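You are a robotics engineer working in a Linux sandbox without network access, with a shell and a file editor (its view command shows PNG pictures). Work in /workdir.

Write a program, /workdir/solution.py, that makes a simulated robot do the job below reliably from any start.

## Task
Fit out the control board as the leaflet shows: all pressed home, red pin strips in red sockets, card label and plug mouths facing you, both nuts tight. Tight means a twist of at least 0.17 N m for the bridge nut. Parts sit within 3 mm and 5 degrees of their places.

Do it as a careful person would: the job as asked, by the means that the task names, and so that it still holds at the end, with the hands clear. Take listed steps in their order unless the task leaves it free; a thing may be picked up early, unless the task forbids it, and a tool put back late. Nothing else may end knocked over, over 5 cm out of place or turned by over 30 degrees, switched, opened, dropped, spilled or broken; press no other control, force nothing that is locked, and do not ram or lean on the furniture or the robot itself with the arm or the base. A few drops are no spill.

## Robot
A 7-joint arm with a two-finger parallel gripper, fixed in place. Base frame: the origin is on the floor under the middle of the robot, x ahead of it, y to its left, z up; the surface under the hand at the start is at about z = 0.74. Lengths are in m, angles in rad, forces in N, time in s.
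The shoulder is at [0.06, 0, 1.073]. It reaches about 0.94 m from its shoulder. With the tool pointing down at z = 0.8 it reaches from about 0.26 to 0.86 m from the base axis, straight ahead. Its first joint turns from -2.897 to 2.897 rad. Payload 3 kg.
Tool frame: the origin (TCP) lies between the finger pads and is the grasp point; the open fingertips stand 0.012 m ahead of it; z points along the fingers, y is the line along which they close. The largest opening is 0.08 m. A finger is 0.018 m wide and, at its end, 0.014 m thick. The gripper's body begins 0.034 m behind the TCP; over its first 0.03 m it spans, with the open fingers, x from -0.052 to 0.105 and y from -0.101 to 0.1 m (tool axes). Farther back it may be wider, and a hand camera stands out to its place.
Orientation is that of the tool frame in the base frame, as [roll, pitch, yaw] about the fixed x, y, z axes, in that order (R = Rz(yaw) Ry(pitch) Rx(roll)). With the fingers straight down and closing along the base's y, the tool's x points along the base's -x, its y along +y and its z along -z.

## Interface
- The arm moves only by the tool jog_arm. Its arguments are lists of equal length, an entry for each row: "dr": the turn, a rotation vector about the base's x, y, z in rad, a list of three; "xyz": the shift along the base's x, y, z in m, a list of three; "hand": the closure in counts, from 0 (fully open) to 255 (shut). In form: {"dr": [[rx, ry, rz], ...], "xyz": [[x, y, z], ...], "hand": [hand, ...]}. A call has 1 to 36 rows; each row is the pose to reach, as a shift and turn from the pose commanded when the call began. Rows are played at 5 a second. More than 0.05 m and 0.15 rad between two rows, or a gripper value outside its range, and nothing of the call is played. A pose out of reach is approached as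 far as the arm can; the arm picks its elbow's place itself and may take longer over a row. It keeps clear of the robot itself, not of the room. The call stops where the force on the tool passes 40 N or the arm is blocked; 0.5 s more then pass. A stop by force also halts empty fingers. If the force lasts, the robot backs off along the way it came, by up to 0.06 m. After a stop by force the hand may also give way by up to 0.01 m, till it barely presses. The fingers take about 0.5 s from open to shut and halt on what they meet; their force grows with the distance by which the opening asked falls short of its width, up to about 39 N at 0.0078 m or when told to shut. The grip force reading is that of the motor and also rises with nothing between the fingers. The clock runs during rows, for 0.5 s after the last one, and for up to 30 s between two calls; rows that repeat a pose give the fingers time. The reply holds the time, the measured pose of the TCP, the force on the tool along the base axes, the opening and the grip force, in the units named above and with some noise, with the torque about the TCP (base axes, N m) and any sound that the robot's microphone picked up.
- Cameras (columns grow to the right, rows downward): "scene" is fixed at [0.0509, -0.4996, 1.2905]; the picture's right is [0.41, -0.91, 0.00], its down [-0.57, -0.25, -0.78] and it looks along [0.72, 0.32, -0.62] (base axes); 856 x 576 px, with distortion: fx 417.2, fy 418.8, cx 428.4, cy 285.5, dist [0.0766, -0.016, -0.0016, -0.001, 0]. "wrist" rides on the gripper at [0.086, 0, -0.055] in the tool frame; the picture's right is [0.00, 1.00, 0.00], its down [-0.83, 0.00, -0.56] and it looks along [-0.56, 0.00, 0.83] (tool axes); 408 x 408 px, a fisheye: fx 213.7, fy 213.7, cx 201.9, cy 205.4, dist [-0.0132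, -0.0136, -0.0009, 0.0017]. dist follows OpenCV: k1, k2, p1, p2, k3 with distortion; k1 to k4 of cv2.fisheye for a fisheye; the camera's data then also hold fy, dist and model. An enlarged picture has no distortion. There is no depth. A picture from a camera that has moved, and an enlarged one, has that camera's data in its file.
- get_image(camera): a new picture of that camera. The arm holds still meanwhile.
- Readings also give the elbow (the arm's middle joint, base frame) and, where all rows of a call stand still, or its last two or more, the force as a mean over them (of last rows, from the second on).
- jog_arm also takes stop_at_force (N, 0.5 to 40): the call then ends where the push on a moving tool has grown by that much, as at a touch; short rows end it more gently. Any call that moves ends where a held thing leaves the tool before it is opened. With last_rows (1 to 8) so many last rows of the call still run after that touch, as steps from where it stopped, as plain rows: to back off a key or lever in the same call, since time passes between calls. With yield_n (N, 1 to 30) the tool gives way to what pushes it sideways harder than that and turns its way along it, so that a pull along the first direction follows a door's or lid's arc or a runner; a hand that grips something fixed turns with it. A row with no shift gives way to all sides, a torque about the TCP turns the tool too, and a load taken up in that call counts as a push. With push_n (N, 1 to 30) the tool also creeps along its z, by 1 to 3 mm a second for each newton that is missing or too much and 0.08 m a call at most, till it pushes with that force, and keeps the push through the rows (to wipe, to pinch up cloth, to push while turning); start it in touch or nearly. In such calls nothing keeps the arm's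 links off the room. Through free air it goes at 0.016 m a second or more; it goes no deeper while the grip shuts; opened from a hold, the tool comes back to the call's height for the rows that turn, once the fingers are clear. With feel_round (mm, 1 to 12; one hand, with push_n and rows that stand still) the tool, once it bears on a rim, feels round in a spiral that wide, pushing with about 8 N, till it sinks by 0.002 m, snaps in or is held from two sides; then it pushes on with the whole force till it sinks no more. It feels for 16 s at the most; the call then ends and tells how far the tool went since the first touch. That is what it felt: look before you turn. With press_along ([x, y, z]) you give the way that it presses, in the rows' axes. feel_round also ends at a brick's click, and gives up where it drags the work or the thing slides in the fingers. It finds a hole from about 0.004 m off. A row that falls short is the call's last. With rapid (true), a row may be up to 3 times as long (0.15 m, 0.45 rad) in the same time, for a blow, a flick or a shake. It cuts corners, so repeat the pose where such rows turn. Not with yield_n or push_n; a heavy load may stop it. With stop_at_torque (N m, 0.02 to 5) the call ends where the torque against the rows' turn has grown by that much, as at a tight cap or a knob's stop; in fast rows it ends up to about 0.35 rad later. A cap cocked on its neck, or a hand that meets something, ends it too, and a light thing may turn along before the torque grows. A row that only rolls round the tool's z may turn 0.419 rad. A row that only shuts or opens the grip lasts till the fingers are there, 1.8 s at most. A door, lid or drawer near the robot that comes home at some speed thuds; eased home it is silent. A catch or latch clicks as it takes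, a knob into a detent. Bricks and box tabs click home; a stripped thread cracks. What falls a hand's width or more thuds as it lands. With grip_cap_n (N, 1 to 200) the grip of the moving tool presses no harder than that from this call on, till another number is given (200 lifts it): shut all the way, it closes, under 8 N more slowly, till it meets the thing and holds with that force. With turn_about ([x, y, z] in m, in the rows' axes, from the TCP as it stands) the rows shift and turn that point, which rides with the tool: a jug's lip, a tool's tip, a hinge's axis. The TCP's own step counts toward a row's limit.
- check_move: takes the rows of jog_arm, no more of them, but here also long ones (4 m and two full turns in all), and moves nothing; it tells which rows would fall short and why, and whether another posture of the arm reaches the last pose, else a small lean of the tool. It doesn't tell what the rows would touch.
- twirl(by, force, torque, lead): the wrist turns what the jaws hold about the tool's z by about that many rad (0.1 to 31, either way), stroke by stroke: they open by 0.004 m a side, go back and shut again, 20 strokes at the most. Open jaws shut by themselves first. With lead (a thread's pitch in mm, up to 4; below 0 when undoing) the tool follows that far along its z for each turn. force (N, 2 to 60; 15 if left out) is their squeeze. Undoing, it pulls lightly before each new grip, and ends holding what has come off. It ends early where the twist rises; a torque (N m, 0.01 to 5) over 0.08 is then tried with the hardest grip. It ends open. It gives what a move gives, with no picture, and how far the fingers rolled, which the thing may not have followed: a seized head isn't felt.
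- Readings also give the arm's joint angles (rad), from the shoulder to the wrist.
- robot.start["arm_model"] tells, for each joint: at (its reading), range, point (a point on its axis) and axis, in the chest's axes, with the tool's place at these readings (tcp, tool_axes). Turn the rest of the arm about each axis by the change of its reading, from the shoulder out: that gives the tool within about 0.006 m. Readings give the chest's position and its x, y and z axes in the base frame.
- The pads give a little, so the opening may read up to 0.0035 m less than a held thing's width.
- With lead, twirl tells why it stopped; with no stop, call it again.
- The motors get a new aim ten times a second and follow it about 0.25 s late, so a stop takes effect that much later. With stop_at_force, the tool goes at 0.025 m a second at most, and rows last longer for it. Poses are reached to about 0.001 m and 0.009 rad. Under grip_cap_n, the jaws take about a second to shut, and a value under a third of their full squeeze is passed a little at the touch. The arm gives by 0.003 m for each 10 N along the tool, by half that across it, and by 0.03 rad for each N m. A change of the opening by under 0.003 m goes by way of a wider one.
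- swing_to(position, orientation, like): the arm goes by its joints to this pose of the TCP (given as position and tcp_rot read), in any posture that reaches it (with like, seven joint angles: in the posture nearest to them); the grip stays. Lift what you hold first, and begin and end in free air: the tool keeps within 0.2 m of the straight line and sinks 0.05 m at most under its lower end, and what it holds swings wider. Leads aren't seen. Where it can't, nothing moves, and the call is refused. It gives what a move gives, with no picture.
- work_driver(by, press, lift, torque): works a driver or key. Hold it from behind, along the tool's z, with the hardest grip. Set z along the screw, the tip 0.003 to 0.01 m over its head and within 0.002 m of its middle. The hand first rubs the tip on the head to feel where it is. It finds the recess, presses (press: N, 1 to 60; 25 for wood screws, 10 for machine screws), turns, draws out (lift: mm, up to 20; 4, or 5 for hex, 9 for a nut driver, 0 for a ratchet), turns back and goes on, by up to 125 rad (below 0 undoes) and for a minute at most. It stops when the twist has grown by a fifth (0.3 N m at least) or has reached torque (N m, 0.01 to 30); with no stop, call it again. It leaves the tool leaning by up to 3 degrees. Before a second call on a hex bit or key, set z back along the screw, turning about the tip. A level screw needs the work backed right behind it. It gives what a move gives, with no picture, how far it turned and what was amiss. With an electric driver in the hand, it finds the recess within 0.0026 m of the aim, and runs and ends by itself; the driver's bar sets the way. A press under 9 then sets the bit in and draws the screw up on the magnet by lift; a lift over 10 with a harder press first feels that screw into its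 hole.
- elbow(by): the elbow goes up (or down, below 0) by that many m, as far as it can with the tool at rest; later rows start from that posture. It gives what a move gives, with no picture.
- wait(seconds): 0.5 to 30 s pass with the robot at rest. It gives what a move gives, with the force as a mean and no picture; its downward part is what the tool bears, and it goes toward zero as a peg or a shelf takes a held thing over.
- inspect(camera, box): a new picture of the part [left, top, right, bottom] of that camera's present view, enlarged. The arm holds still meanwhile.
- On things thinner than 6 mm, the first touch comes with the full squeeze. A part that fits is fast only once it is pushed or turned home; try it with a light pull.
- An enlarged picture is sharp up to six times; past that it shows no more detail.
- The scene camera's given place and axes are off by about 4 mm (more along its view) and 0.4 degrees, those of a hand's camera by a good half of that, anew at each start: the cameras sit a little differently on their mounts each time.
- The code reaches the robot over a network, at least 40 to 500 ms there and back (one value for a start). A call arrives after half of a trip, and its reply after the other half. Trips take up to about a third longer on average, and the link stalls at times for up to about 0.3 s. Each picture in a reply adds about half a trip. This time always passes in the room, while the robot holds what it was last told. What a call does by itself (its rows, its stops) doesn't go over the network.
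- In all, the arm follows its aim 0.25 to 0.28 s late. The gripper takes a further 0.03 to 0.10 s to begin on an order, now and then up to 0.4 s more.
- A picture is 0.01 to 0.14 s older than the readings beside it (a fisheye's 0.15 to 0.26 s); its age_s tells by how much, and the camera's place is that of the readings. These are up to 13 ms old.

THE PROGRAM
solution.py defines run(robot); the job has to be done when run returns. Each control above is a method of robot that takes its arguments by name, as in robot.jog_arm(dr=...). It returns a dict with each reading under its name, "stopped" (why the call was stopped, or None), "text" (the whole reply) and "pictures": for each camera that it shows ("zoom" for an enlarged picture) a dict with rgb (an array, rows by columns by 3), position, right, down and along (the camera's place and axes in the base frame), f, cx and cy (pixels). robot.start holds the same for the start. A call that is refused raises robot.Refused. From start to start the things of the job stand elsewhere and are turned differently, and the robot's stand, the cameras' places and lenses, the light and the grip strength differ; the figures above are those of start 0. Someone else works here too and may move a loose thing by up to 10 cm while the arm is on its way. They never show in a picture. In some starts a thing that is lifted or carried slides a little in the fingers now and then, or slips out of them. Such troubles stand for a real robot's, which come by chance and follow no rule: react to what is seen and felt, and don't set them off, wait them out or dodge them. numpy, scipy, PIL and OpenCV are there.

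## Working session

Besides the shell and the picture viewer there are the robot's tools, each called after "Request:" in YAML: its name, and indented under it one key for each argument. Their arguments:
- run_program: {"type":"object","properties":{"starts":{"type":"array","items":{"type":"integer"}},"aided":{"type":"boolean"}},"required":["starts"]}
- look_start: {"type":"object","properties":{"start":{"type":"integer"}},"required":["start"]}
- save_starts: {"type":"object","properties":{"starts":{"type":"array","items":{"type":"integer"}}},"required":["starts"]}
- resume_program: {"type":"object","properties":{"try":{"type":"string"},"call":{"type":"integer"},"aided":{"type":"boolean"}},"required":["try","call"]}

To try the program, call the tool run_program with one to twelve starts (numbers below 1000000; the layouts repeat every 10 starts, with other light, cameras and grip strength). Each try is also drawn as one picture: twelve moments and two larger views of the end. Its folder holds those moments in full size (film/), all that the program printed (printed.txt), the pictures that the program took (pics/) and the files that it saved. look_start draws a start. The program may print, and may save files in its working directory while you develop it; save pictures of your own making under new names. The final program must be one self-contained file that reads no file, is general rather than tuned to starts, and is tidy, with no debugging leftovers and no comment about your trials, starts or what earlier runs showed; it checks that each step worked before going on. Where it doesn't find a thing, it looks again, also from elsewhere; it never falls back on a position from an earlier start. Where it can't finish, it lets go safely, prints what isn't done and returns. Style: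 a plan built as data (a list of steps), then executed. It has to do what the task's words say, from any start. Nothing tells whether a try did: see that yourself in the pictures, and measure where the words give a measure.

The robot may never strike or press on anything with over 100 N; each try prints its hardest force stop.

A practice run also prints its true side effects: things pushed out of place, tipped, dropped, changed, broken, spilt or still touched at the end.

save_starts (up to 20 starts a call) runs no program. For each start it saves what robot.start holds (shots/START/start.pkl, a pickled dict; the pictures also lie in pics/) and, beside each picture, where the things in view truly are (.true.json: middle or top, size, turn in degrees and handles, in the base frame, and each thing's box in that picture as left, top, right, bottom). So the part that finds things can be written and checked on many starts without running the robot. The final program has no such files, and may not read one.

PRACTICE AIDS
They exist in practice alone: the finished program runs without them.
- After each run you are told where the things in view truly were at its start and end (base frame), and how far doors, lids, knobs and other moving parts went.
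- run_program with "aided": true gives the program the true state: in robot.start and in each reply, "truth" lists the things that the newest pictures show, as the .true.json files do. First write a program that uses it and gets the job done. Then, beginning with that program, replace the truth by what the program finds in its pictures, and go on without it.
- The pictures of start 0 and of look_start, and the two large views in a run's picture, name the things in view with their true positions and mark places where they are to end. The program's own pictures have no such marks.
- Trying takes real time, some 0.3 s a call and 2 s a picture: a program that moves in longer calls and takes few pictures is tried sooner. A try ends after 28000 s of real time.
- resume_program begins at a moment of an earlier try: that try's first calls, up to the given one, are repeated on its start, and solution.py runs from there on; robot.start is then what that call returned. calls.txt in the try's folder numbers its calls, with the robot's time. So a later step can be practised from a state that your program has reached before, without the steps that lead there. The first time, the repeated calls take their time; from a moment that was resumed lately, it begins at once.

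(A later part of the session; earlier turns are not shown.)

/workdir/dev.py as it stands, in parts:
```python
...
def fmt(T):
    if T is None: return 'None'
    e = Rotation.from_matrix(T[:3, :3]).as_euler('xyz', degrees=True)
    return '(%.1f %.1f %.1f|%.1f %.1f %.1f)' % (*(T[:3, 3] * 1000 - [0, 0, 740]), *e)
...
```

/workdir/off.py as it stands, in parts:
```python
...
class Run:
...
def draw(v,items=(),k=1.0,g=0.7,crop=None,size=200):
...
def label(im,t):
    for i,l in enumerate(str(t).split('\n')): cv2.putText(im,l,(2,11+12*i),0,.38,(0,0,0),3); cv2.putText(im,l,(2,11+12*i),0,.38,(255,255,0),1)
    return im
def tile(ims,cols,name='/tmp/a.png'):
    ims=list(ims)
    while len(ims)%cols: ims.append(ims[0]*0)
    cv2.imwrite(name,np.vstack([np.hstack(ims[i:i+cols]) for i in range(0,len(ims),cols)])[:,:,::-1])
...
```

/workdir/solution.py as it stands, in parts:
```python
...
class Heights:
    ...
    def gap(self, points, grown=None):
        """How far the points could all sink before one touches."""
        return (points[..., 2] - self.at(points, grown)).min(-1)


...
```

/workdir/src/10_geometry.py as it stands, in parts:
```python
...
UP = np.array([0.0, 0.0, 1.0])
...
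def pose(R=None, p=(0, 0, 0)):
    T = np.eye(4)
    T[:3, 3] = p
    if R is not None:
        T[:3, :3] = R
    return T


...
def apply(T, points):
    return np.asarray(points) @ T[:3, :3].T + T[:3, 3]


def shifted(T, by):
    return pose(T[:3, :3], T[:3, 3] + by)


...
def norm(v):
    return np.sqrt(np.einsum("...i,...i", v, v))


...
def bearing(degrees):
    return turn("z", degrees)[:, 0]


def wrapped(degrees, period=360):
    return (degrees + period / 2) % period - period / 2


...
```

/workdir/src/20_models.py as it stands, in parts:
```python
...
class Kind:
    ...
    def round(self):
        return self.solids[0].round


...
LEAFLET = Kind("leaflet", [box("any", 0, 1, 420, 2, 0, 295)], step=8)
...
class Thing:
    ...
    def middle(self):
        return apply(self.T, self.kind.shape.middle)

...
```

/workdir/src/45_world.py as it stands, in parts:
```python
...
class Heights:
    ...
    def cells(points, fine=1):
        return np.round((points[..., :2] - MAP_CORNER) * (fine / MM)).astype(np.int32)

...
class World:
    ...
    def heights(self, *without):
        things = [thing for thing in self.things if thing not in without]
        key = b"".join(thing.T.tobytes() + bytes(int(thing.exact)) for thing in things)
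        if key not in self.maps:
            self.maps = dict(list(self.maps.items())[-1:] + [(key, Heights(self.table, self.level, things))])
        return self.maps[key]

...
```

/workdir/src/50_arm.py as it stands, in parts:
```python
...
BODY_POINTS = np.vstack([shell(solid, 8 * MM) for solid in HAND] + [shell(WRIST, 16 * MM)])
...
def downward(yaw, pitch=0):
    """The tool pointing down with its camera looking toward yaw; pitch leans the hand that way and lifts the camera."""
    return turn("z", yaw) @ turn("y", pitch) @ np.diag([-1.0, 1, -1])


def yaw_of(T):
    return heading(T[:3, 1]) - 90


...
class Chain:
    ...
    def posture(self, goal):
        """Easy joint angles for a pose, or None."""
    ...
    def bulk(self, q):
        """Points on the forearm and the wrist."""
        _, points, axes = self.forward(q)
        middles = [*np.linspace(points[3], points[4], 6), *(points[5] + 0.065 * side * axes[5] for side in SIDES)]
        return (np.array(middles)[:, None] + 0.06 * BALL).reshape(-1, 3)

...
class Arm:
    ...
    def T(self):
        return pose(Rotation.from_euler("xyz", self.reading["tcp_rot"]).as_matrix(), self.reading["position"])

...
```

```bash
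cd /workdir && cat src/40_survey.py dev.py off.py t_survey.py /tmp/p1.py
```

```text
# ---------------------------------------------------------------- making sense of survey pictures

PLAN_CELL, PLAN_CORNER, PLAN_SIZE = 3 * MM, np.array([0.15, -0.84]), (330, 560)


def colour_cast(views):
    """The light's and the camera's tint, judged by the wooden table that fills most of the pictures."""
    tint = np.vstack([tints(view.rgb[::8, ::8]).reshape(-1, 2) for view in views])
    warmth = tint[:, 0] - tint[:, 1]
    return np.median(tint[(warmth > 0.3) & (warmth < 1.1)], axis=0) - WOOD_TINT


def colour_plan(views, height):
    """The colour maps of the table from above, each cell from the view that sees it finest."""
    cells = np.stack(np.meshgrid(*map(np.arange, PLAN_SIZE), indexing="ij"), -1) * PLAN_CELL + PLAN_CORNER
    points = np.c_[cells.reshape(-1, 2), np.full(cells[..., 0].size, height)]
    plan, finest = np.zeros((len(points), len(COLOURS)), np.uint8), np.zeros(len(points))
    for view in views:
        index = np.flatnonzero(view.shows(points))
        detail = view.f / norm(points[index] - view.eye)
        index, detail = index[detail > finest[index]], detail[detail > finest[index]]
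        plan[index], finest[index] = view.colours(points[index]), detail
    return {name: plan[:, k].reshape(PLAN_SIZE) / np.float32(255) for k, name in enumerate(COLOURS)}


def plan_cells(points):
    return np.round((np.asarray(points)[..., :2] - PLAN_CORNER) / PLAN_CELL).astype(np.int32)[..., ::-1]


def table_outline(plan):
    wood = cv2.morphologyEx((plan["wood"] > 0.6).astype(np.uint8), cv2.MORPH_OPEN, np.ones((9, 9)))
    contours = cv2.findContours(wood, cv2.RETR_EXTERNAL, cv2.CHAIN_APPROX_SIMPLE)[0]
    corners = cv2.boxPoints(cv2.minAreaRect(max(contours, key=cv2.contourArea)))
    return corners[:, ::-1] * PLAN_CELL + PLAN_CORNER


def rectangle(x0, x1, y0, y1):
    return np.array([[x0, y0, 0], [x1, y0, 0], [x1, y1, 0], [x0, y1, 0]]) * MM


def best_rectangle(mask, inner, outer, yaws):
    """The level pose at which the mask best fills the inner rectangle and leaves the rest of the outer one."""
    half = int(norm(outer).max() / PLAN_CELL) + 2
    best = (-1, None)
    for yaw in yaws:
        areas = np.zeros((2, 2 * half + 1, 2 * half + 1), np.float32)
        for area, corners in zip(areas, (inner, outer)):
            cells = (corners @ turn("z", yaw).T)[:, 1::-1] / PLAN_CELL + half
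            cv2.fillConvexPoly(area, np.round(cells * 16).astype(np.int32), 1, shift=4)
        around = areas[1] - areas[0]
        kernel = areas[0] / areas[0].sum() - 0.5 * around / around.sum()
        scores = cv2.filter2D(mask.astype(np.float32), -1, kernel, borderType=cv2.BORDER_CONSTANT)
        cell = np.unravel_index(scores.argmax(), scores.shape)
        if scores[cell] > best[0]:
            best = scores[cell], pose(turn("z", yaw), (*(np.array(cell) * PLAN_CELL + PLAN_CORNER), 0))
    return best


def find_fixtures(views, tiles, level):
    """The table's outline, and the board, trays and leaflet (None for one that isn't found)."""
    plan = colour_plan(views + tiles, level + 10 * MM)
    table = table_outline(plan)
    free = cv2.fillConvexPoly(np.zeros(PLAN_SIZE, np.float32), plan_cells(table), 1)

    def place(mask, wide, deep, yaws, kinds, quarters):
        inner = rectangle(-wide / 2, wide / 2, -deep / 2, deep / 2)
        outer = rectangle(-wide / 2 - 15, wide / 2 + 15, -deep / 2 - 15, deep / 2 + 15)
        score, T = best_rectangle(mask * free, inner, outer, yaws)
        if score < 0.4:
            return None
        cv2.fillConvexPoly(free, plan_cells(apply(T, outer)), 0)
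        T = shifted(T, level * UP)
        near = [view for view in tiles if view.inside(apply(T, inner * [[[0]], [[0.8]]]).reshape(-1, 3)).any()]
        trials = [(match(kind.shape, fit(kind.shape, T @ pose(turn("z", 90 * k)), near, 2 * ROUGH[::2], ON_TABLE), near), kind)
                  for kind in kinds for k in quarters]
        best, kind = max(trials, key=lambda trial: trial[0].edges + trial[0].colour)
        return Thing(kind, fit(kind.shape, best.T, near, ROUGH, ON_TABLE))

    found = {BOARD: place(plan["green"], 230, 135, range(0, 180, 2), [BOARD], (0, 2))}
    trays = [DRIVER_TRAY, FITTINGS_TRAY]
    for _ in range(2):
        thing = place(plan["grey"], 250, 250, range(0, 90, 2), trays, range(4))
        if thing:
            found[thing.kind] = thing
            trays.remove(thing.kind)
    found.update(dict.fromkeys(trays))
    paper = np.maximum(plan["white"], plan["grey"]) * free
    score, T = best_rectangle(paper, rectangle(-205, 205, 0, 15), rectangle(-245, 245, -18, 15), range(-130, -49, 2))
    T = shifted(T, (level + 7 * MM) * UP) @ pose(turn("x", -LEAFLET_LEAN))
    T = fit(LEAFLET.shape, T, views + tiles, np.r_[4 * ROUGH, ROUGH[3:]], ON_TABLE)
    found[LEAFLET] = Thing(LEAFLET, T) if score > 0.4 else None
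    return table, found


def foot_of(leaflet, level):
    T = leaflet.T @ pose(turn("x", LEAFLET_LEAN))
    return Thing(LEAFLET_FOOT, pose(T[:3, :3], (*T[:2, 3], level)))


def find_bridge(views, things, level):
    """The bridge's pose from its orange plate, which may lie aslant on something."""
    plan = colour_plan(views, level + 14 * MM)
    mask = plan["orange"].copy()
    for thing in things:
        if thing.kind is LEAFLET:
            cv2.fillConvexPoly(mask, plan_cells(apply(foot_of(thing, level).T, rectangle(-300, 300, 0, 600))), 0)
    mask = np.maximum(mask, plan["black"] * cv2.dilate(cv2.erode(mask, np.ones((3, 3))), np.ones((17, 17))))
    score, T = best_rectangle(mask, rectangle(-116, 116, -22, 22), rectangle(-131, 131, -37, 37), range(0, 180, 2))
    if score < 0.4:
        return None
    T = shifted(T, (level + 11 * MM) * UP)
    near = [view for view in views if view.inside(apply(T, BRIDGE.shape.corners)).any()]
    starts = [fit(BRIDGE.shape, T @ pose(turn("x", roll)), near, 2.5 * ROUGH[::2]) for roll in (0, -15, 15)]
    return best_match(BRIDGE, starts, near, ())


def silhouette(view, points):
    return cv2.convexHull(np.round(np.clip(view.pixels(points), -4000, 4000)).astype(np.int32))


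def strays(view, things, table, level):
    """Places in a view where something shows that none of the known things explains, with its size in mm squared."""
    size, scale = view.rgb.shape[:2], view.scale(view.on_plane(np.array(view.rgb.shape[1::-1]) / 2, level))
    hues = [COLOURS.index(name) for name in ("blue", "purple", "red", "green", "yellow")]
    known = np.zeros((len(COLOURS), *size), np.uint8)
    busy, covered, circuit = np.zeros((3, *size), np.uint8)
    for thing in things:
        if thing.kind not in (BOARD, DRIVER_TRAY, FITTINGS_TRAY):
            cv2.fillConvexPoly(covered, silhouette(view, apply(thing.T, thing.kind.shape.corners)), 1)
            continue
        cv2.fillConvexPoly(circuit if thing.kind is BOARD else known[-1], silhouette(view, apply(thing.T, thing.kind.solids[0].corners)), 1)
        for solid in thing.kind.solids[1:]:
            for mask in (busy, known[COLOURS.index(solid.colour)]):
                cv2.fillConvexPoly(mask, silhouette(view, apply(thing.T, solid.corners)), 1)

    def kernel(mm):
        return cv2.getStructuringElement(cv2.MORPH_ELLIPSE, (2 * max(1, round(mm * MM * scale / 2)) + 1,) * 2)

    def opened(mask, mm):
        return cv2.morphologyEx(mask.astype(np.uint8), cv2.MORPH_OPEN, kernel(mm))

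    light, colours = view.rgb.max(-1), colour_maps(cv2.GaussianBlur(view.rgb, (0, 0), 0.7), view.camera.cast, view.usual)
    pcb = np.median(light[circuit > 0]) if circuit.any() else 0
    odd = np.zeros(size, np.uint8)
    for k in hues:
        hued = (colours[..., k] > 170) & (cv2.dilate(known[k], kernel(4)) == 0)
        if COLOURS[k] == "green":
            hued &= (cv2.dilate(circuit, kernel(6)) == 0) | (light > 1.7 * pcb)
        odd |= opened(hued, 3)
    busy = cv2.dilate(busy, kernel(7))
    odd |= opened((circuit > 0) & (busy == 0) & (colours[..., COLOURS.index("metal")] > 200) & (light > 1.3 * pcb), 8)
    gy, gx = np.gradient(view.soft, axis=(0, 1))
    edges = (np.sqrt(gx * gx + gy * gy).max(-1) > 0.055) & (busy == 0) & (circuit == 0)
    edges &= cv2.dilate(covered, kernel(7)) == 0
    odd |= opened(cv2.morphologyEx(edges.astype(np.uint8), cv2.MORPH_CLOSE, kernel(14)), 8)
    ground = view.on_plane(np.stack(np.meshgrid(np.arange(0, size[1], 4), np.arange(0, size[0], 4)), -1), level)
    valid = view.shows(ground.reshape(-1, 3)).reshape(ground.shape[:2]) & (inset_in(table, ground) > 12 * MM)
    valid &= view.f / norm(ground - view.eye) > 600
    valid = cv2.erode(cv2.resize(valid.astype(np.uint8), size[::-1], interpolation=cv2.INTER_NEAREST), np.ones((11, 11)))
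    odd = cv2.morphologyEx(odd * valid * (cv2.dilate(covered, kernel(5)) == 0), cv2.MORPH_CLOSE, kernel(5))
    places = []
    for contour in cv2.findContours(odd, cv2.RETR_EXTERNAL, cv2.CHAIN_APPROX_NONE)[0]:
        ground = view.on_plane(contour[:, 0], level + 11 * MM)[:, :2].astype(np.float32)
        (x, y), sides, angle = cv2.minAreaRect(ground)
        area = cv2.contourArea(cv2.convexHull(ground)) / MM ** 2
        if area > 30 and min(sides) > 3 * MM:
            along, length = bearing(angle + 90 * (sides[1] > sides[0])), max(sides)
            places += [(np.array([x, y, level + 11 * MM]) + t * along, area) for t in spaced(-length / 2, length / 2, 26 * MM)]
    return places


def inset_in(corners, points):
    """How far points lie inside a convex outline."""
    inward = unit(np.roll(corners, -1, 0) - corners)[:, ::-1] * [-1, 1]
    inward *= np.sign(inward[0] @ (corners.mean(0) - corners[0]))
    return (points[..., :2] @ inward.T - (corners * inward).sum(1)).min(-1)


# ================================================================ development aids (never in the final file)
import pickle, time, traceback
LOG, NAMED = [], {}
for _k in KIT + [BRIDGE, BOARD, DRIVER_TRAY, FITTINGS_TRAY, LEAFLET, LEAFLET_FOOT]: NAMED[_k.name] = _k
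DEV = dict(arm=None, n=0, file=None)
def log(*a):
    if DEV['file'] is None: DEV['file'] = open('log.txt', 'w')
    arm = DEV['arm']
    print('%6.1f %5.1f p%d' % (arm.reading['clock'] if arm else 0, time.process_time(), DEV['n']), *a, file=DEV['file'], flush=True)
def fmt(T):
    if T is None: return 'None'
    e = Rotation.from_matrix(T[:3, :3]).as_euler('xyz', degrees=True)
    return '(%.1f %.1f %.1f|%.1f %.1f %.1f)' % (*(T[:3, 3] * 1000 - [0, 0, 740]), *e)
def fmtm(m): return 's%.0f e%.2f c%.2f l%.0f d%.0f' % (m.score, m.edges, m.colour, m.length, m.lead)
def after(cls, name):
    def deco(f):
        old = getattr(cls, name)
        def new(self, *a, **k):
            try: r = old(self, *a, **k)
            except Trouble as t:
                log('TROUBLE in', name, str(t)[:150]); raise
            f(self, r, *a, **k); return r
        setattr(cls, name, new)
    return deco
@after(Arm, '__init__')
def _(self, r, *a): DEV['arm'] = self
@after(View, '__init__')
def _(self, r, picture, camera, opening):
    if DEV['arm'] is None or DEV.get('offline'): return
    DEV['n'] += 1; self.n = DEV['n']
    d = {k: v for k, v in picture.items() if k != 'rgb'}; d['opening'] = opening
    d['png'] = cv2.imencode('.png', np.ascontiguousarray(picture['rgb']))[1]
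    with open('views.pkl', 'ab') as f: pickle.dump(d, f)
def snapshot(world, tag):
    arm = DEV['arm']; c = arm.camera
    def T(t): return (t.kind.name, t.T, t.exact, [v.n for v in t.views])
    d = dict(tag=tag, clock=arm.reading['clock'], table=world.table, level=world.level, fixtures=[T(t) for t in world.fixtures.values()],
             loose=[T(t) for t in world.loose], fitted=[T(t) for t in world.fitted], camera=dict(vars(c)), reading={k: v for k, v in arm.reading.items() if k not in ('pictures',)},
             start={k: v for k, v in arm.robot.start.items() if k != 'pictures'})
    with open('worlds.pkl', 'ab') as f: pickle.dump(d, f)
@after(World, 'identify')
def _(self, r, kinds, point, views, *a, **k):
    log('identify', np.round(point * 1000 - [0, 0, 740]), [v.n for v in views], *['%s %s %s;' % (kd.name, fmtm(m), fmt(m.T) if i == 0 else '') for i, (kd, m) in enumerate(r[:2])])
@after(Lookout, 'calibrate')
def _(self, r): log('calibrated', np.round(self.camera.error * 1000, 1), fmt(self.world.fixtures[BOARD].T))
@after(Lookout, 'sweep')
def _(self, r): log('swept', r[0][0].n)
@after(Lookout, 'survey')
def _(self, r): log('surveyed; missing', [k.name for k in self.missing()]); snapshot(self.world, 'survey')
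@after(Arm, 'swing')
def _(self, r, goal, q): log('swing', np.round(self.q - q, 2))
@after(Arm, 'travel')
def _(self, r, goal):
    q = self.chain.posture(goal); e = norm((self.T - goal)[:3, 3])
    if q is None or np.abs(self.q - q).max() > 0.4 or e > 2 * MM: log('travel', fmt(goal), 'err %.1f' % (e * 1000), None if q is None else np.round(self.q - q, 2))
"""offline helpers on the real modules"""
import glob,pickle,time,sys,os
for f in sorted(glob.glob('/workdir/src/[0-9]*.py'))+['/workdir/dev.py']: exec(compile(open(f).read(),f,'exec'))
DEV['offline']=True; DEV['file']=sys.stdout
def pickles(f):
    out=[]
    with open(f,'rb') as h:
        while True:
            try: out.append(pickle.load(h))
            except EOFError: return out
class Run:
    def __init__(s,d,which=-1):
        s.dir=d if os.path.isdir(d) else glob.glob(f'/workdir/runs/{d}*')[0]
        s.raw=pickles(s.dir+'/views.pkl'); s.snaps=pickles(s.dir+'/worlds.pkl'); s.cache={}; s.use(which)
    def use(s,which):
        w=s.snaps[which]; s.snap=w; s.cam=Camera.__new__(Camera); vars(s.cam).update(w['camera']); s.chain=Chain(w['start'])
        W=s.world=World(); W.table,W.level=w['table'],w['level']
        mk=lambda t: Thing(NAMED[t[0]],t[1],t[2],[s.view(n) for n in t[3]])
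        W.fixtures={NAMED[t[0]]:mk(t) for t in w['fixtures']}; W.loose=[mk(t) for t in w['loose']]; W.fitted=[mk(t) for t in w['fitted']]
        return W
    def view(s,n):
        if n not in s.cache:
            d=dict(s.raw[n-1]); d['rgb']=cv2.imdecode(d['png'],1); v=s.cache[n]=View(d,s.cam,d['opening']); v.n=n
        return s.cache[n]
def draw(v,items=(),k=1.0,g=0.7,crop=None,size=200):
    im=(255*(v.rgb/255.)**g).astype(np.uint8); o=np.zeros(2)
    if crop is not None:
        c=v.pixels(crop[0]); h=crop[1]*v.scale(crop[0]); k=size/(2*h); o=c-h
        im=cv2.warpAffine(im,np.array([[k,0,-k*o[0]],[0,k,-k*o[1]]]),(size,size),flags=cv2.INTER_CUBIC)
    else: im=cv2.warpAffine(im,np.array([[k,0,0],[0,k,0]],float),(int(im.shape[1]*k),int(im.shape[0]*k)),flags=cv2.INTER_CUBIC)
    for sh,T in items:
        for u in outline(sh,T,v)[1]: cv2.circle(im,tuple(np.round((u-o)*k*16).astype(int)),9,(255,0,255),-1,cv2.LINE_AA,4)
    return im[::-1,::-1].copy()
def label(im,t):
    for i,l in enumerate(str(t).split('\n')): cv2.putText(im,l,(2,11+12*i),0,.38,(0,0,0),3); cv2.putText(im,l,(2,11+12*i),0,.38,(255,255,0),1)
    return im
def tile(ims,cols,name='/tmp/a.png'):
    ims=list(ims)
    while len(ims)%cols: ims.append(ims[0]*0)
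    cv2.imwrite(name,np.vstack([np.hstack(ims[i:i+cols]) for i in range(0,len(ims),cols)])[:,:,::-1])
class Fake:
    class Refused(Exception): pass
def fake_arm(r):
    a=Arm.__new__(Arm); a.robot=Fake(); a.world=r.world; a.reading=r.snap['reading']; a.chain=r.chain; a.camera=r.cam; a.asked=.08; a.load=None; return a
def run(robot):
    arm = Arm(robot, World()); look = Lookout(arm)
    try: look.survey()
    except Exception: traceback.print_exc(); snapshot(arm.world, 'crash')
    print(round(arm.reading['clock']), round(time.process_time()), DEV['n'], [k.name for k in look.missing()])
exec(open('/workdir/off.py').read())
def show(m): 
    W0=m.thing.T@m.pinch.G; W1=m.goal@m.pinch.G; p=lambda W:np.degrees(np.arcsin(W[2,0]))
    return '%s[%s p%.0f>%.0f a%.0f r%.1f c%.1f]'%(m.onto[:3],'xyz'[np.abs(m.pinch.G[:3,1]).argmax()],p(W0),p(W1),m.pinch.area,(m.opening-m.pinch.width)*500,m.cost)
for s in map(int,sys.argv[1:]):
    r=Run('02[01]_start%d'%s); W=r.world; P=Planner(W,r.chain); t0=time.process_time(); out=[]
    for st in PLAN:
        S=W.fixtures[BOARD].T@pose(p=np.array([st.x,st.y,st.home])*MM); line=[]
        for it in range(5):
            things=[t for t in W.loose if t.kind is st.kind]; m=None
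            for tier in(P.direct,P.stand_up,P.restage):
                for t in things:
                    m=tier(t,S,W.heights(t))
                    if m: break
                if m: break
            if not m:
                line.append('NONE '+' '.join(fmt(t.T) for t in things))
                if things: W.loose.remove(things[0])
                break
            line.append(show(m)); W.loose.remove(t)
            if m.onto=='socket': W.fitted.append(Thing(st.kind,m.goal,True)); break
            T=m.goal; R=squared(T[:3,:3]); W.loose.append(Thing(st.kind,pose(R,T[:3,3]) if m.onto=='holder' else resting(st.kind,R,np.r_[apply(T,st.kind.shape.middle)[:2],W.level]),True))
        if len(line)>1 or 'NONE' in line[0] or m.cost>2: out.append(st.kind.name[:6]+':'+' '.join(line))
    print(s,'%.0fs'%(time.process_time()-t0),*out,sep='\n   ',flush=True)
```

```bash
cd /workdir && (python /tmp/p1.py 0 2 4 6 8 > /tmp/pa.txt 2>&1 &  python /tmp/p1.py 1 3 5 7 9 > /tmp/pb.txt 2>&1; wait); cat /tmp/pa.txt /tmp/pb.txt
```

```text
0
   57s
   blue d:NONE (881.0 336.6 1.1|0.6 0.1 78.2)
   gold d:tab[x p39>39 a90 r5.0 c4.1] soc[y p-0>0 a110 r5.0 c0.0]
   red fu:hol[x p50>-36 a20 r5.0 c8.3] soc[y p-0>0 a198 r5.0 c0.5]
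   blue f:hol[x p52>-36 a18 r5.0 c8.9] soc[y p0>0 a198 r5.0 c0.5]
   yellow:NONE (715.5 -141.4 2.6|-86.2 -0.7 -128.4)
   plug:tab[x p24>24 a186 r5.0 c2.7] soc[y p-0>-0 a239 r5.0 c0.1]
   fan br:soc[y p0>0 a72 r5.0 c2.4]
2
   51s
   blue d:tab[y p42>42 a59 r5.0 c4.6] soc[y p0>-0 a110 r5.0 c0.0]
   blue d:tab[x p47>54 a20 r5.0 c6.0] tab[x p51>-39 a69 r5.0 c6.5] soc[y p0>0 a110 r5.0 c0.0]
   red fu:hol[x p51>-36 a22 r5.0 c7.7] soc[y p0>-0 a198 r5.0 c0.5]
   blue f:tab[x p33>33 a20 r5.0 c5.2] hol[x p51>-36 a25 r5.0 c8.0] soc[y p0>-0 a198 r5.0 c0.5]
   yellow:NONE (547.9 -290.7 6.8|-86.9 -0.7 -33.8)
   plug:tab[y p-7>-6 a191 r5.0 c2.1] soc[y p0>-0 a239 r5.0 c0.1]
   radio :NONE 
   fan br:soc[y p-1>0 a140 r5.0 c11.6]
4
   52s
   blue d:tab[x p0>-0 a125 r5.0 c2.2] soc[y p-0>-0 a103 r5.0 c0.6]
   blue d:tab[y p-15>-15 a84 r5.0 c3.0] soc[y p0>-0 a110 r5.0 c0.0]
   blue d:tab[y p-27>-27 a68 r5.0 c3.9] soc[y p-0>-0 a110 r5.0 c0.0]
   blue d:NONE (866.3 355.2 0.6|0.4 0.1 33.1)
   red fu:NONE (721.3 -90.6 2.5|-87.0 -0.6 -84.5)
   blue f:hol[x p-29>51 a12 r5.0 c11.1] soc[y p0>-0 a198 r5.0 c0.5]
   yellow:hol[x p50>-36 a18 r5.0 c8.7] soc[y p0>-0 a198 r5.0 c0.5]
   plug:tab[x p-34>54 a136 r3.0 c6.8] soc[y p-0>-0 a239 r5.0 c0.1]
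   relay:tab[x p-31>54 a200 r5.0 c6.2] soc[y p0>-0 a324 r5.0 c0.0]
   fan br:soc[y p0>-0 a72 r5.6 c2.5]
6
   49s
   blue d:NONE (829.0 311.6 0.9|0.4 -0.6 130.8)
   red fu:tab[x p-0>-3 a55 r5.0 c2.7] hol[x p51>-33 a24 r5.0 c8.7] soc[y p0>-0 a198 r5.0 c0.5]
   blue f:tab[z p-1>-0 a10 r5.8 c6.6] hol[x p-33>48 a22 r5.0 c9.9] soc[y p-0>-0 a198 r5.0 c0.5]
   yellow:hol[x p-33>48 a18 r1.8 c11.1] soc[y p0>-0 a198 r5.0 c0.5]
   fan br:soc[y p-0>-0 a112 r5.7 c14.5]
   nut:tab[y p-9>-9 a62 r5.0 c2.6] soc[y p-0>0 a70 r5.0 c0.0]
8
   44s
   blue d:tab[x p-0>0 a125 r5.0 c2.2] soc[y p-0>0 a110 r5.0 c0.0]
   blue d:tab[x p0>-0 a125 r5.0 c2.3] soc[y p-0>0 a110 r5.0 c0.0]
   gold d:soc[y p-0>-9 a80 r5.0 c2.2]
   red fu:NONE (542.4 -296.4 6.2|-87.7 -0.0 -82.0)
   blue f:hol[x p-30>48 a12 r5.0 c11.0] soc[y p-0>0 a198 r5.0 c0.5]
   yellow:tab[z p-1>0 a15 r5.0 c5.5] hol[x p51>-36 a25 r5.0 c8.0] soc[y p-0>0 a198 r5.0 c0.5]
   plug:tab[x p-22>-21 a190 r5.0 c2.6] soc[y p-0>0 a239 r5.0 c0.1]
   fan br:soc[y p-2>0 a72 r5.7 c2.6]
   nut:tab[y p-5>-6 a62 r5.0 c2.5] soc[y p-0>0 a70 r5.0 c0.0]
1
   57s
   blue d:tab[x p-11>-12 a112 r5.0 c2.8] soc[y p-0>0 a110 r5.0 c0.0]
   gold d:soc[y p24>24 a65 r5.0 c5.7]
   gold d:tab[y p-37>54 a35 r5.0 c10.8] soc[y p0>0 a110 r5.0 c0.0]
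   red fu:tab[x p-1>0 a57 r5.0 c2.6] hol[x p51>-36 a25 r5.0 c8.0] NONE (730.4 -206.8 6.3|-0.0 0.0 90.1)
   blue f:hol[x p52>-36 a14 r5.0 c10.6] NONE (730.4 -206.8 6.3|0.0 0.0 -89.9)
   yellow:NONE (532.4 -140.3 6.3|-86.4 -0.8 -87.2)
   plug:tab[y p-28>-27 a201 r5.0 c2.9] soc[y p-0>0 a239 r5.0 c0.1]
   fan br:soc[y p0>0 a72 r5.0 c2.4]
3
   24s
   red fu:tab[x p-5>-3 a28 r5.0 c3.4] hol[x p51>-33 a24 r5.0 c8.7] soc[y p0>0 a198 r5.0 c0.5]
   blue f:hol[x p51>-36 a20 r5.0 c8.0] soc[y p-0>0 a198 r5.0 c0.5]
   yellow:hol[x p-32>48 a20 r5.0 c9.8] soc[y p0>0 a198 r5.0 c0.5]
   plug:tab[x p-1>0 a195 r5.0 c1.7] soc[y p0>0 a239 r5.0 c0.1]
   fan br:soc[y p5>0 a72 r5.5 c2.6]
5
   98s
   blue d:soc[y p-9>-9 a91 r5.0 c2.1]
   blue d:tab[x p49>-39 a38 r5.0 c10.6] soc[y p-0>-0 a110 r5.0 c0.0]
   gold d:tab[x p36>36 a86 r5.0 c4.1] soc[y p-0>0 a110 r5.0 c0.0]
   gold d:tab[y p45>45 a56 r5.0 c4.8] soc[y p-0>-0 a110 r5.0 c0.0]
   red fu:tab[x p-1>0 a57 r5.0 c2.7] hol[x p51>-36 a25 r5.0 c8.0] soc[y p0>-0 a198 r5.0 c0.5]
   blue f:tab[x p-1>0 a57 r5.0 c2.6] hol[x p51>-36 a25 r5.0 c8.0] soc[y p-0>-0 a198 r5.0 c0.5]
   yellow:tab[z p-1>-3 a15 r5.0 c5.6] hol[x p51>-36 a25 r5.0 c8.0] soc[y p-0>-0 a198 r5.0 c0.5]
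   plug:soc[y p-0>-0 a99 r5.0 c2.4]
   plug:soc[y p0>-0 a116 r5.0 c2.2]
   fan br:soc[y p5>-0 a72 r6.9 c2.8]
   nut:tab[x p-30>-30 a68 r5.0 c3.5] soc[y p0>-0 a70 r5.0 c0.0]
7
   34s
   blue d:soc[y p-9>-9 a89 r5.0 c2.2]
   blue d:tab[x p0>-0 a119 r5.0 c2.3] soc[y p0>-0 a110 r5.0 c0.0]
   gold d:tab[x p1>-0 a115 r5.0 c2.3] soc[y p0>-0 a110 r5.0 c0.0]
   red fu:hol[x p50>-36 a18 r5.0 c8.0] soc[y p0>0 a108 r5.0 c2.1]
   blue f:tab[x p-0>3 a48 r5.0 c2.8] hol[x p-30>51 a8 r5.0 c12.3] soc[y p-0>0 a198 r5.0 c0.5]
   yellow:NONE (619.6 -174.3 6.9|87.5 -0.9 68.6)
   fan br:soc[y p2>0 a72 r5.0 c2.5]
   nut:tab[x p12>12 a70 r5.0 c2.7] soc[y p0>0 a70 r5.0 c0.0]
9
   65s
   red fu:NONE (861.2 -267.8 4.1|87.7 0.5 22.7)
   blue f:tab[x p10>-15 a40 r5.0 c3.4] hol[x p51>-33 a25 r5.0 c8.7] soc[y p0>-0 a198 r5.0 c0.5]
   yellow:tab[x p-1>0 a45 r5.0 c3.1] hol[x p51>-33 a25 r5.0 c8.7] soc[y p0>-0 a198 r5.0 c0.5]
   plug:tab[x p-1>0 a195 r5.0 c1.7] soc[y p-0>-0 a239 r5.0 c0.1]
   plug:tab[x p-14>-12 a162 r5.0 c2.4] soc[y p-0>-0 a239 r5.0 c0.1]
   radio :tab[x p-1>-24 a28 r5.0 c3.4] tab[x p-36>54 a18 r5.0 c7.8] soc[y p-0>-0 a90 r5.0 c0.0]
   relay:NONE 
   fan br:tab[y p0>-0 a72 r5.0 c2.9] soc[y p0>-0 a72 r5.0 c2.4]
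```

```bash
cd /workdir && cat > /tmp/h1.py <<'EOF'
exec(open('/workdir/off.py').read())
cases=[(0,881,337),(4,866,355),(6,829,312),(0,715,-141),(2,548,-291),(4,721,-91),(8,542,-296),(1,532,-140),(7,620,-174),(9,861,-268),(1,730,-207)]
ims=[]
for s,x,y in cases:
    r=Run('02[01]_start%d'%s); W=r.world; H=W.heights()
    c=H.cells(np.array([x,y])/1000); h=130
    m=np.pad(H.map,200,constant_values=3)[c[0]+200-h:c[0]+200+h,c[1]+200-h:c[1]+200+h]-W.level
    im=cv2.applyColorMap((np.clip(np.sqrt(np.maximum(m,0)/0.08),0,1)*255).astype(np.uint8),cv2.COLORMAP_TURBO)[::-1,::-1,::-1].copy()
    cv2.circle(im,(h,h),18,(255,255,255),1)
    ims.append(label(im,'%d %d %d'%(s,x,y)))
    t=min(W.loose,key=lambda t:norm(t.T[:2,3]-np.array([x,y])/1000))
    ims.append(draw(t.views[0],[],crop=(t.middle,.035),size=260))
tile(ims,6)
EOF
python /tmp/h1.py
```

```text
(no output)
```

View /tmp/a.png

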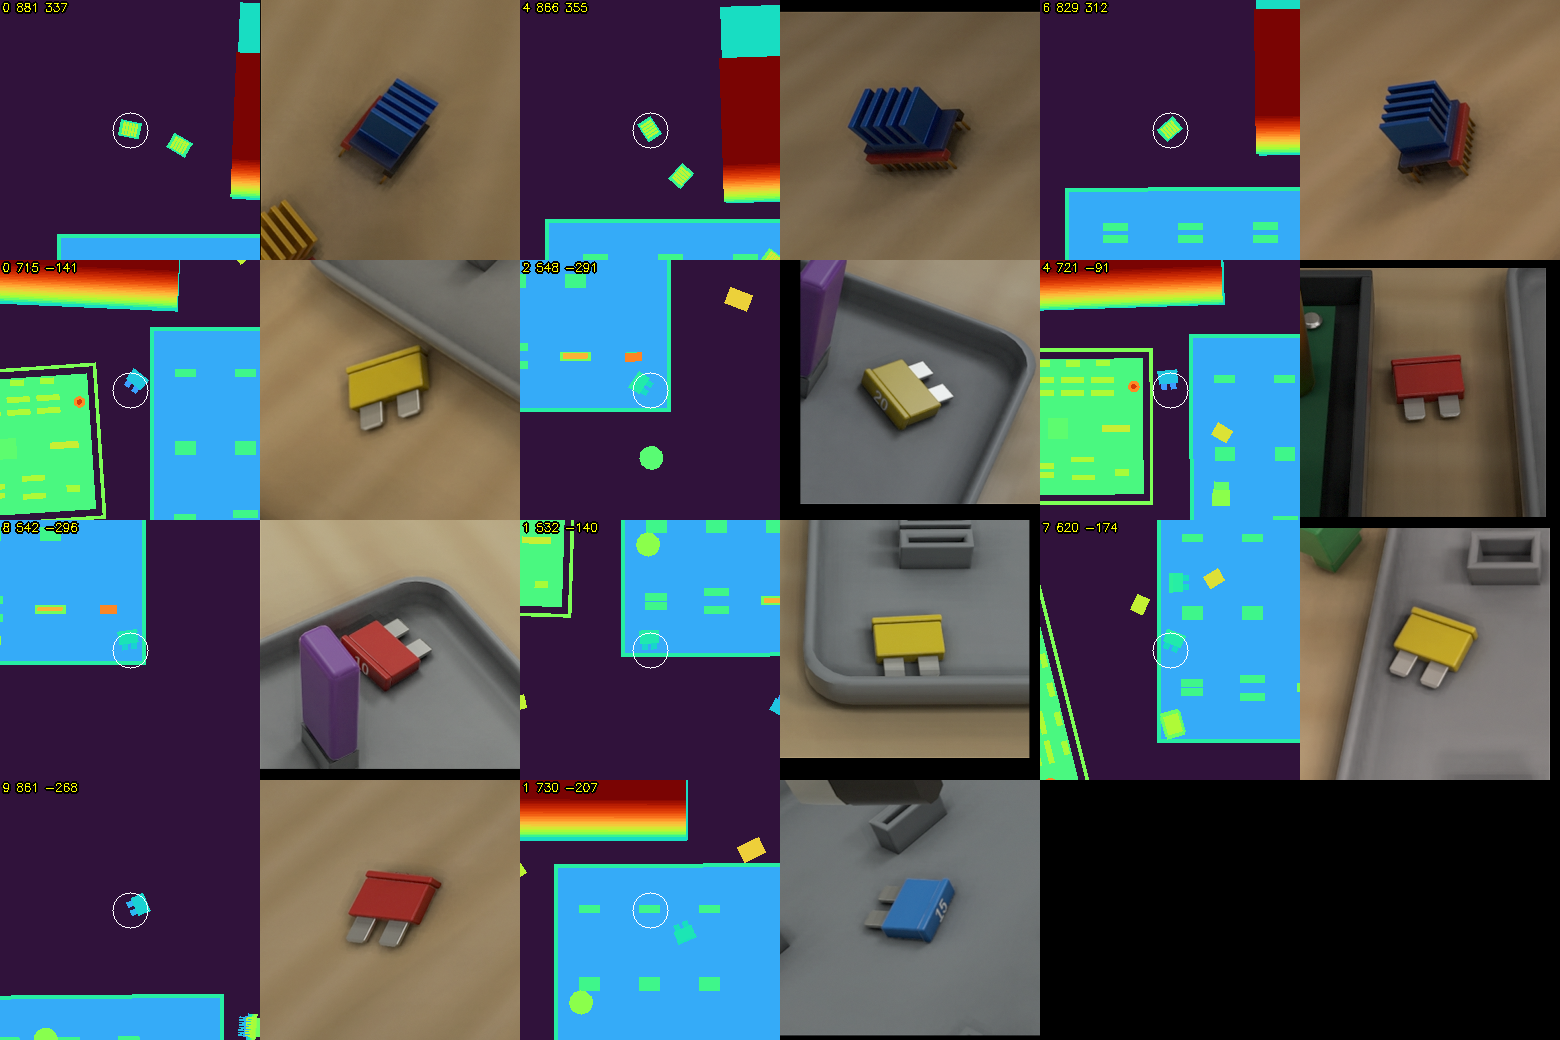

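```bash
cd /workdir && cat > /tmp/h2.py <<'EOF'
exec(open('/workdir/off.py').read())
for s,x,y in [(0,881,337),(4,866,355),(6,829,312),(9,861,-268),(4,721,-91)]:
    r=Run('02[01]_start%d'%s); W=r.world; C=r.chain
    t=min(W.loose,key=lambda t:norm(t.T[:2,3]-np.array([x,y])/1000)); H=W.heights(t)
    print(s,fmt(t.T), np.round(C.lo,2) if s==0 else '', np.round(C.hi,2) if s==0 else '')
    for yaw in (yaw_of(t.T)+90*k for k in range(4)):
        row=[]
        for p in (-36,-30,-20,-10,0,10,20,30,40,50):
            T=pose(downward(yaw,p),t.middle+[0,0,.008])
            q=C.posture(T); q2=C.posture(shifted(T,.05*UP))
            row.append('%d:%s%s%s/%.0f'%(p,'R' if q is not None else '-','u' if q2 is not None else '-', '' if q is None or H.gap(C.bulk(q),H.wide)>0 else 'B',1000*H.gap(apply(T,BODY_POINTS),H.wide)))
        print('  yaw %4.0f'%wrapped(yaw),*row)
EOF
python /tmp/h2.py
```

```text
0 (881.0 336.6 1.1|0.6 0.1 78.2) [-2.76 -1.63 -2.76  0.7  -2.76 -0.48 -3.55] [2.76 1.63 2.76 2.94 2.76 3.02 1.98]
  yaw   78 -36:--/-196 -30:--/-189 -20:--/-158 -10:--/-73 0:--/-53 10:--/44 20:--/43 30:--/33 40:--/20 50:--/-2124
  yaw  168 -36:--/-2235 -30:--/-2221 -20:--/-2075 -10:--/-100 0:--/-87 10:--/-75 20:--/-58 30:--/-46 40:--/-34 50:-u/8
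  yaw -102 -36:--/3 -30:--/15 -20:--/36 -10:--/44 0:--/42 10:--/32 20:--/-75 30:--/-120 40:--/-135 50:--/-201
  yaw  -12 -36:--/-40 -30:--/-46 -20:--/-58 -10:--/-75 0:--/-87 10:--/-121 20:--/-2045 30:--/-2125 40:--/-2174 50:--/-2196
4 (866.3 355.2 0.6|0.4 0.1 33.1)  
  yaw   33 -36:-u/-192 -30:-u/-198 -20:--/-208 -10:--/-213 0:--/-216 10:--/-219 20:--/-2061 30:--/-2126 40:--/-2174 50:--/-2207
  yaw  123 -36:--/-2140 -30:--/-2098 -20:--/-2015 -10:--/-212 0:--/-193 10:--/-173 20:--/-111 30:--/26 40:--/20 50:--/8
  yaw -147 -36:--/-2127 -30:--/-2084 -20:--/-220 -10:--/-219 0:--/-216 10:--/-213 20:--/-208 30:-u/-198 40:--/-186 50:--/-179
  yaw  -57 -36:--/3 -30:--/15 -20:--/26 -10:--/28 0:--/5 10:--/-71 20:--/-151 30:--/-198 40:--/-2088 50:--/-2146
6 (829.0 311.6 0.9|0.4 -0.6 130.8)  
  yaw  131 -36:--/-2088 -30:--/-2042 -20:--/-184 -10:--/-146 0:--/-101 10:--/38 20:--/33 30:--/22 40:--/10 50:--/-3
  yaw -139 -36:--/-2062 -30:--/15 -20:--/-115 -10:--/-118 0:--/-120 10:--/-116 20:--/-116 30:--/-115 40:--/-113 50:Ru/-110
  yaw  -49 -36:--/-8 -30:--/5 -20:--/25 -10:--/38 0:--/42 10:--/37 20:--/-33 30:--/-110 40:--/-157 50:--/-2125
  yaw   41 -36:Ru/-118 -30:Ru/-115 -20:Ru/-116 -10:-u/-116 0:--/-120 10:--/-118 20:--/-115 30:--/-2056 40:--/-2125 50:--/-2166
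9 (861.2 -267.8 4.1|87.7 0.5 22.7)  
  yaw   10 -36:Ru/-9 -30:Ru/4 -20:-u/24 -10:--/40 0:--/45 10:--/41 20:--/-2038 30:--/-2119 40:--/-2169 50:--/-2204
  yaw  100 -36:--/-5 -30:--/8 -20:--/25 -10:--/30 0:--/34 10:--/30 20:--/-40 30:--/-120 40:--/-156 50:--/-191
  yaw -170 -36:--/-2147 -30:--/-2105 -20:--/-2022 -10:--/41 0:--/45 10:--/41 20:--/36 30:--/25 40:--/13 50:Ru/0
  yaw  -80 -36:--/-63 -30:--/-38 -20:--/25 -10:--/30 0:--/34 10:--/30 20:--/25 30:--/19 40:--/13 50:--/0
4 (721.3 -90.6 2.5|-87.0 -0.6 -84.5)  
  yaw  -95 -36:--/-50 -30:--/-46 -20:--/-40 -10:Ru/-32 0:Ru/-28 10:Ru/-23 20:Ru/-25 30:Ru/-31 40:Ru/-38 50:Ru/-41
  yaw   -5 -36:Ru/-23 -30:Ru/-18 -20:Ru/-19 -10:Ru/-18 0:Ru/-17 10:Ru/-15 20:Ru/-12 30:Ru/-1 40:--/-93 50:--/-152
  yaw   85 -36:Ru/-35 -30:Ru/-31 -20:Ru/-25 -10:Ru/-23 0:Ru/-28 10:Ru/-32 20:Ru/-40 30:Ru/-46 40:Ru/-53 50:Ru/-59
  yaw  175 -36:--/-113 -30:Ru/-95 -20:Ru/-68 -10:Ru/-42 0:Ru/-17 10:Ru/-18 20:Ru/-19 30:Ru/-18 40:Ru/-16 50:--/-18
```

```bash
cd /workdir && cat > /tmp/h3.py <<'EOF'
exec(open('/workdir/off.py').read())
r=Run('021_start0'); W=r.world; C=r.chain
print(np.round(r.snap['start']['arm_model']['range'],2)); print(np.round(W.table,3))
for lo3 in (0.7,0.6,0.5):
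  C.lo[3]=lo3
  for yaw,ps in ((22,(0,-10,-20,-30,-36)),(202,(0,20,30,40,45,50))):
    row=[]
    for p in ps:
        best=0
        for d in np.arange(0.75,0.95,0.002):
            T=pose(downward(yaw,p),np.array([0.06,0,0.762])+d*bearing(22))
            if C.posture(T) is not None: best=d
        row.append('%d:%.0f'%(p,best*1000))
    print(lo3,yaw,*row)
for s in range(10):
    r=Run('02[01]_start%d'%s); W=r.world
    L=W.fixtures[LEAFLET].T
    far=sorted([(round(1000*norm(t.middle[:2]-r.chain.points[0][:2])),t.kind.name[:6],np.round(t.middle[:2]*1000).astype(int).tolist()) for t in W.loose])[::-1][:3]
    print(s,np.round(r.chain.points[1],3),'leaf',np.round(apply(L,[[-.21,0,0],[.21,0,0]])[:,:2]*1000).astype(int).tolist(),'back %.0f'%(1000*W.table[:,0].max()),far)
EOF
python /tmp/h3.py
```

```text
[[-2.86  2.86]
 [-1.73  1.73]
 [-2.86  2.86]
 [ 0.1   3.04]
 [-2.86  2.86]
 [-0.58  3.12]
 [-3.65  2.08]]
[[ 0.237 -0.69 ]
 [ 0.237  0.678]
 [ 1.026  0.678]
 [ 1.026 -0.69 ]]
0.7 22 0:796 -10:826 -20:854 -30:872 -36:880
0.7 202 0:796 20:854 30:872 40:882 45:886 50:886
0.6 22 0:798 -10:830 -20:856 -30:876 -36:884
0.6 202 0:798 20:856 30:876 40:888 45:890 50:888
0.5 22 0:800 -10:830 -20:858 -30:878 -36:886
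0.5 202 0:800 20:858 30:878 40:888 45:892 50:892
0 [0.06  0.    1.073] leaf [[814, 234], [797, -186]] back 1026 [(887, 'blue d', [881, 337]), (855, 'gold d', [865, 287]), (831, 'plug', [851, -255])]
1 [0.06  0.    1.073] leaf [[804, 179], [803, -241]] back 1020 [(839, 'gold d', [754, 471]), (824, 'blue d', [829, 296]), (792, 'relay', [790, -309])]
2 [ 0.06  -0.     1.073] leaf [[825, 300], [826, -120]] back 1026 [(884, 'blue d', [735, 571]), (857, 'blue d', [735, 528]), (787, 'plug', [820, -204])]
3 [ 0.06  -0.     1.073] leaf [[817, 187], [817, -233]] back 1020 [(820, 'yellow', [821, -305]), (767, 'blue d', [675, 459]), (744, 'radio ', [632, -476])]
4 [0.06  0.    1.073] leaf [[794, 278], [808, -142]] back 1029 [(881, 'blue d', [866, 355]), (837, 'blue d', [703, 536]), (825, 'blue d', [819, 323])]
5 [0.06  0.    1.073] leaf [[813, 235], [815, -185]] back 1026 [(868, 'nut', [876, -296]), (866, 'gold d', [849, 357]), (816, 'blue d', [747, 441])]
6 [0.06  0.    1.073] leaf [[805, 223], [811, -197]] back 1026 [(830, 'nut', [824, -324]), (830, 'blue d', [829, 312]), (748, 'blue f', [767, -245])]
7 [0.06  0.    1.073] leaf [[812, 207], [811, -213]] back 1023 [(829, 'nut', [815, -342]), (814, 'blue d', [723, 472]), (803, 'blue d', [790, 334])]
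8 [0.06  0.    1.073] leaf [[812, 308], [812, -112]] back 1029 [(846, 'plug', [874, -230]), (816, 'nut', [787, -370]), (770, 'blue d', [748, 344])]
9 [0.06  0.    1.073] leaf [[809, 290], [807, -130]] back 1023 [(851, 'red fu', [865, -276]), (797, 'blue d', [728, 434]), (787, 'radio ', [743, -389])]
```

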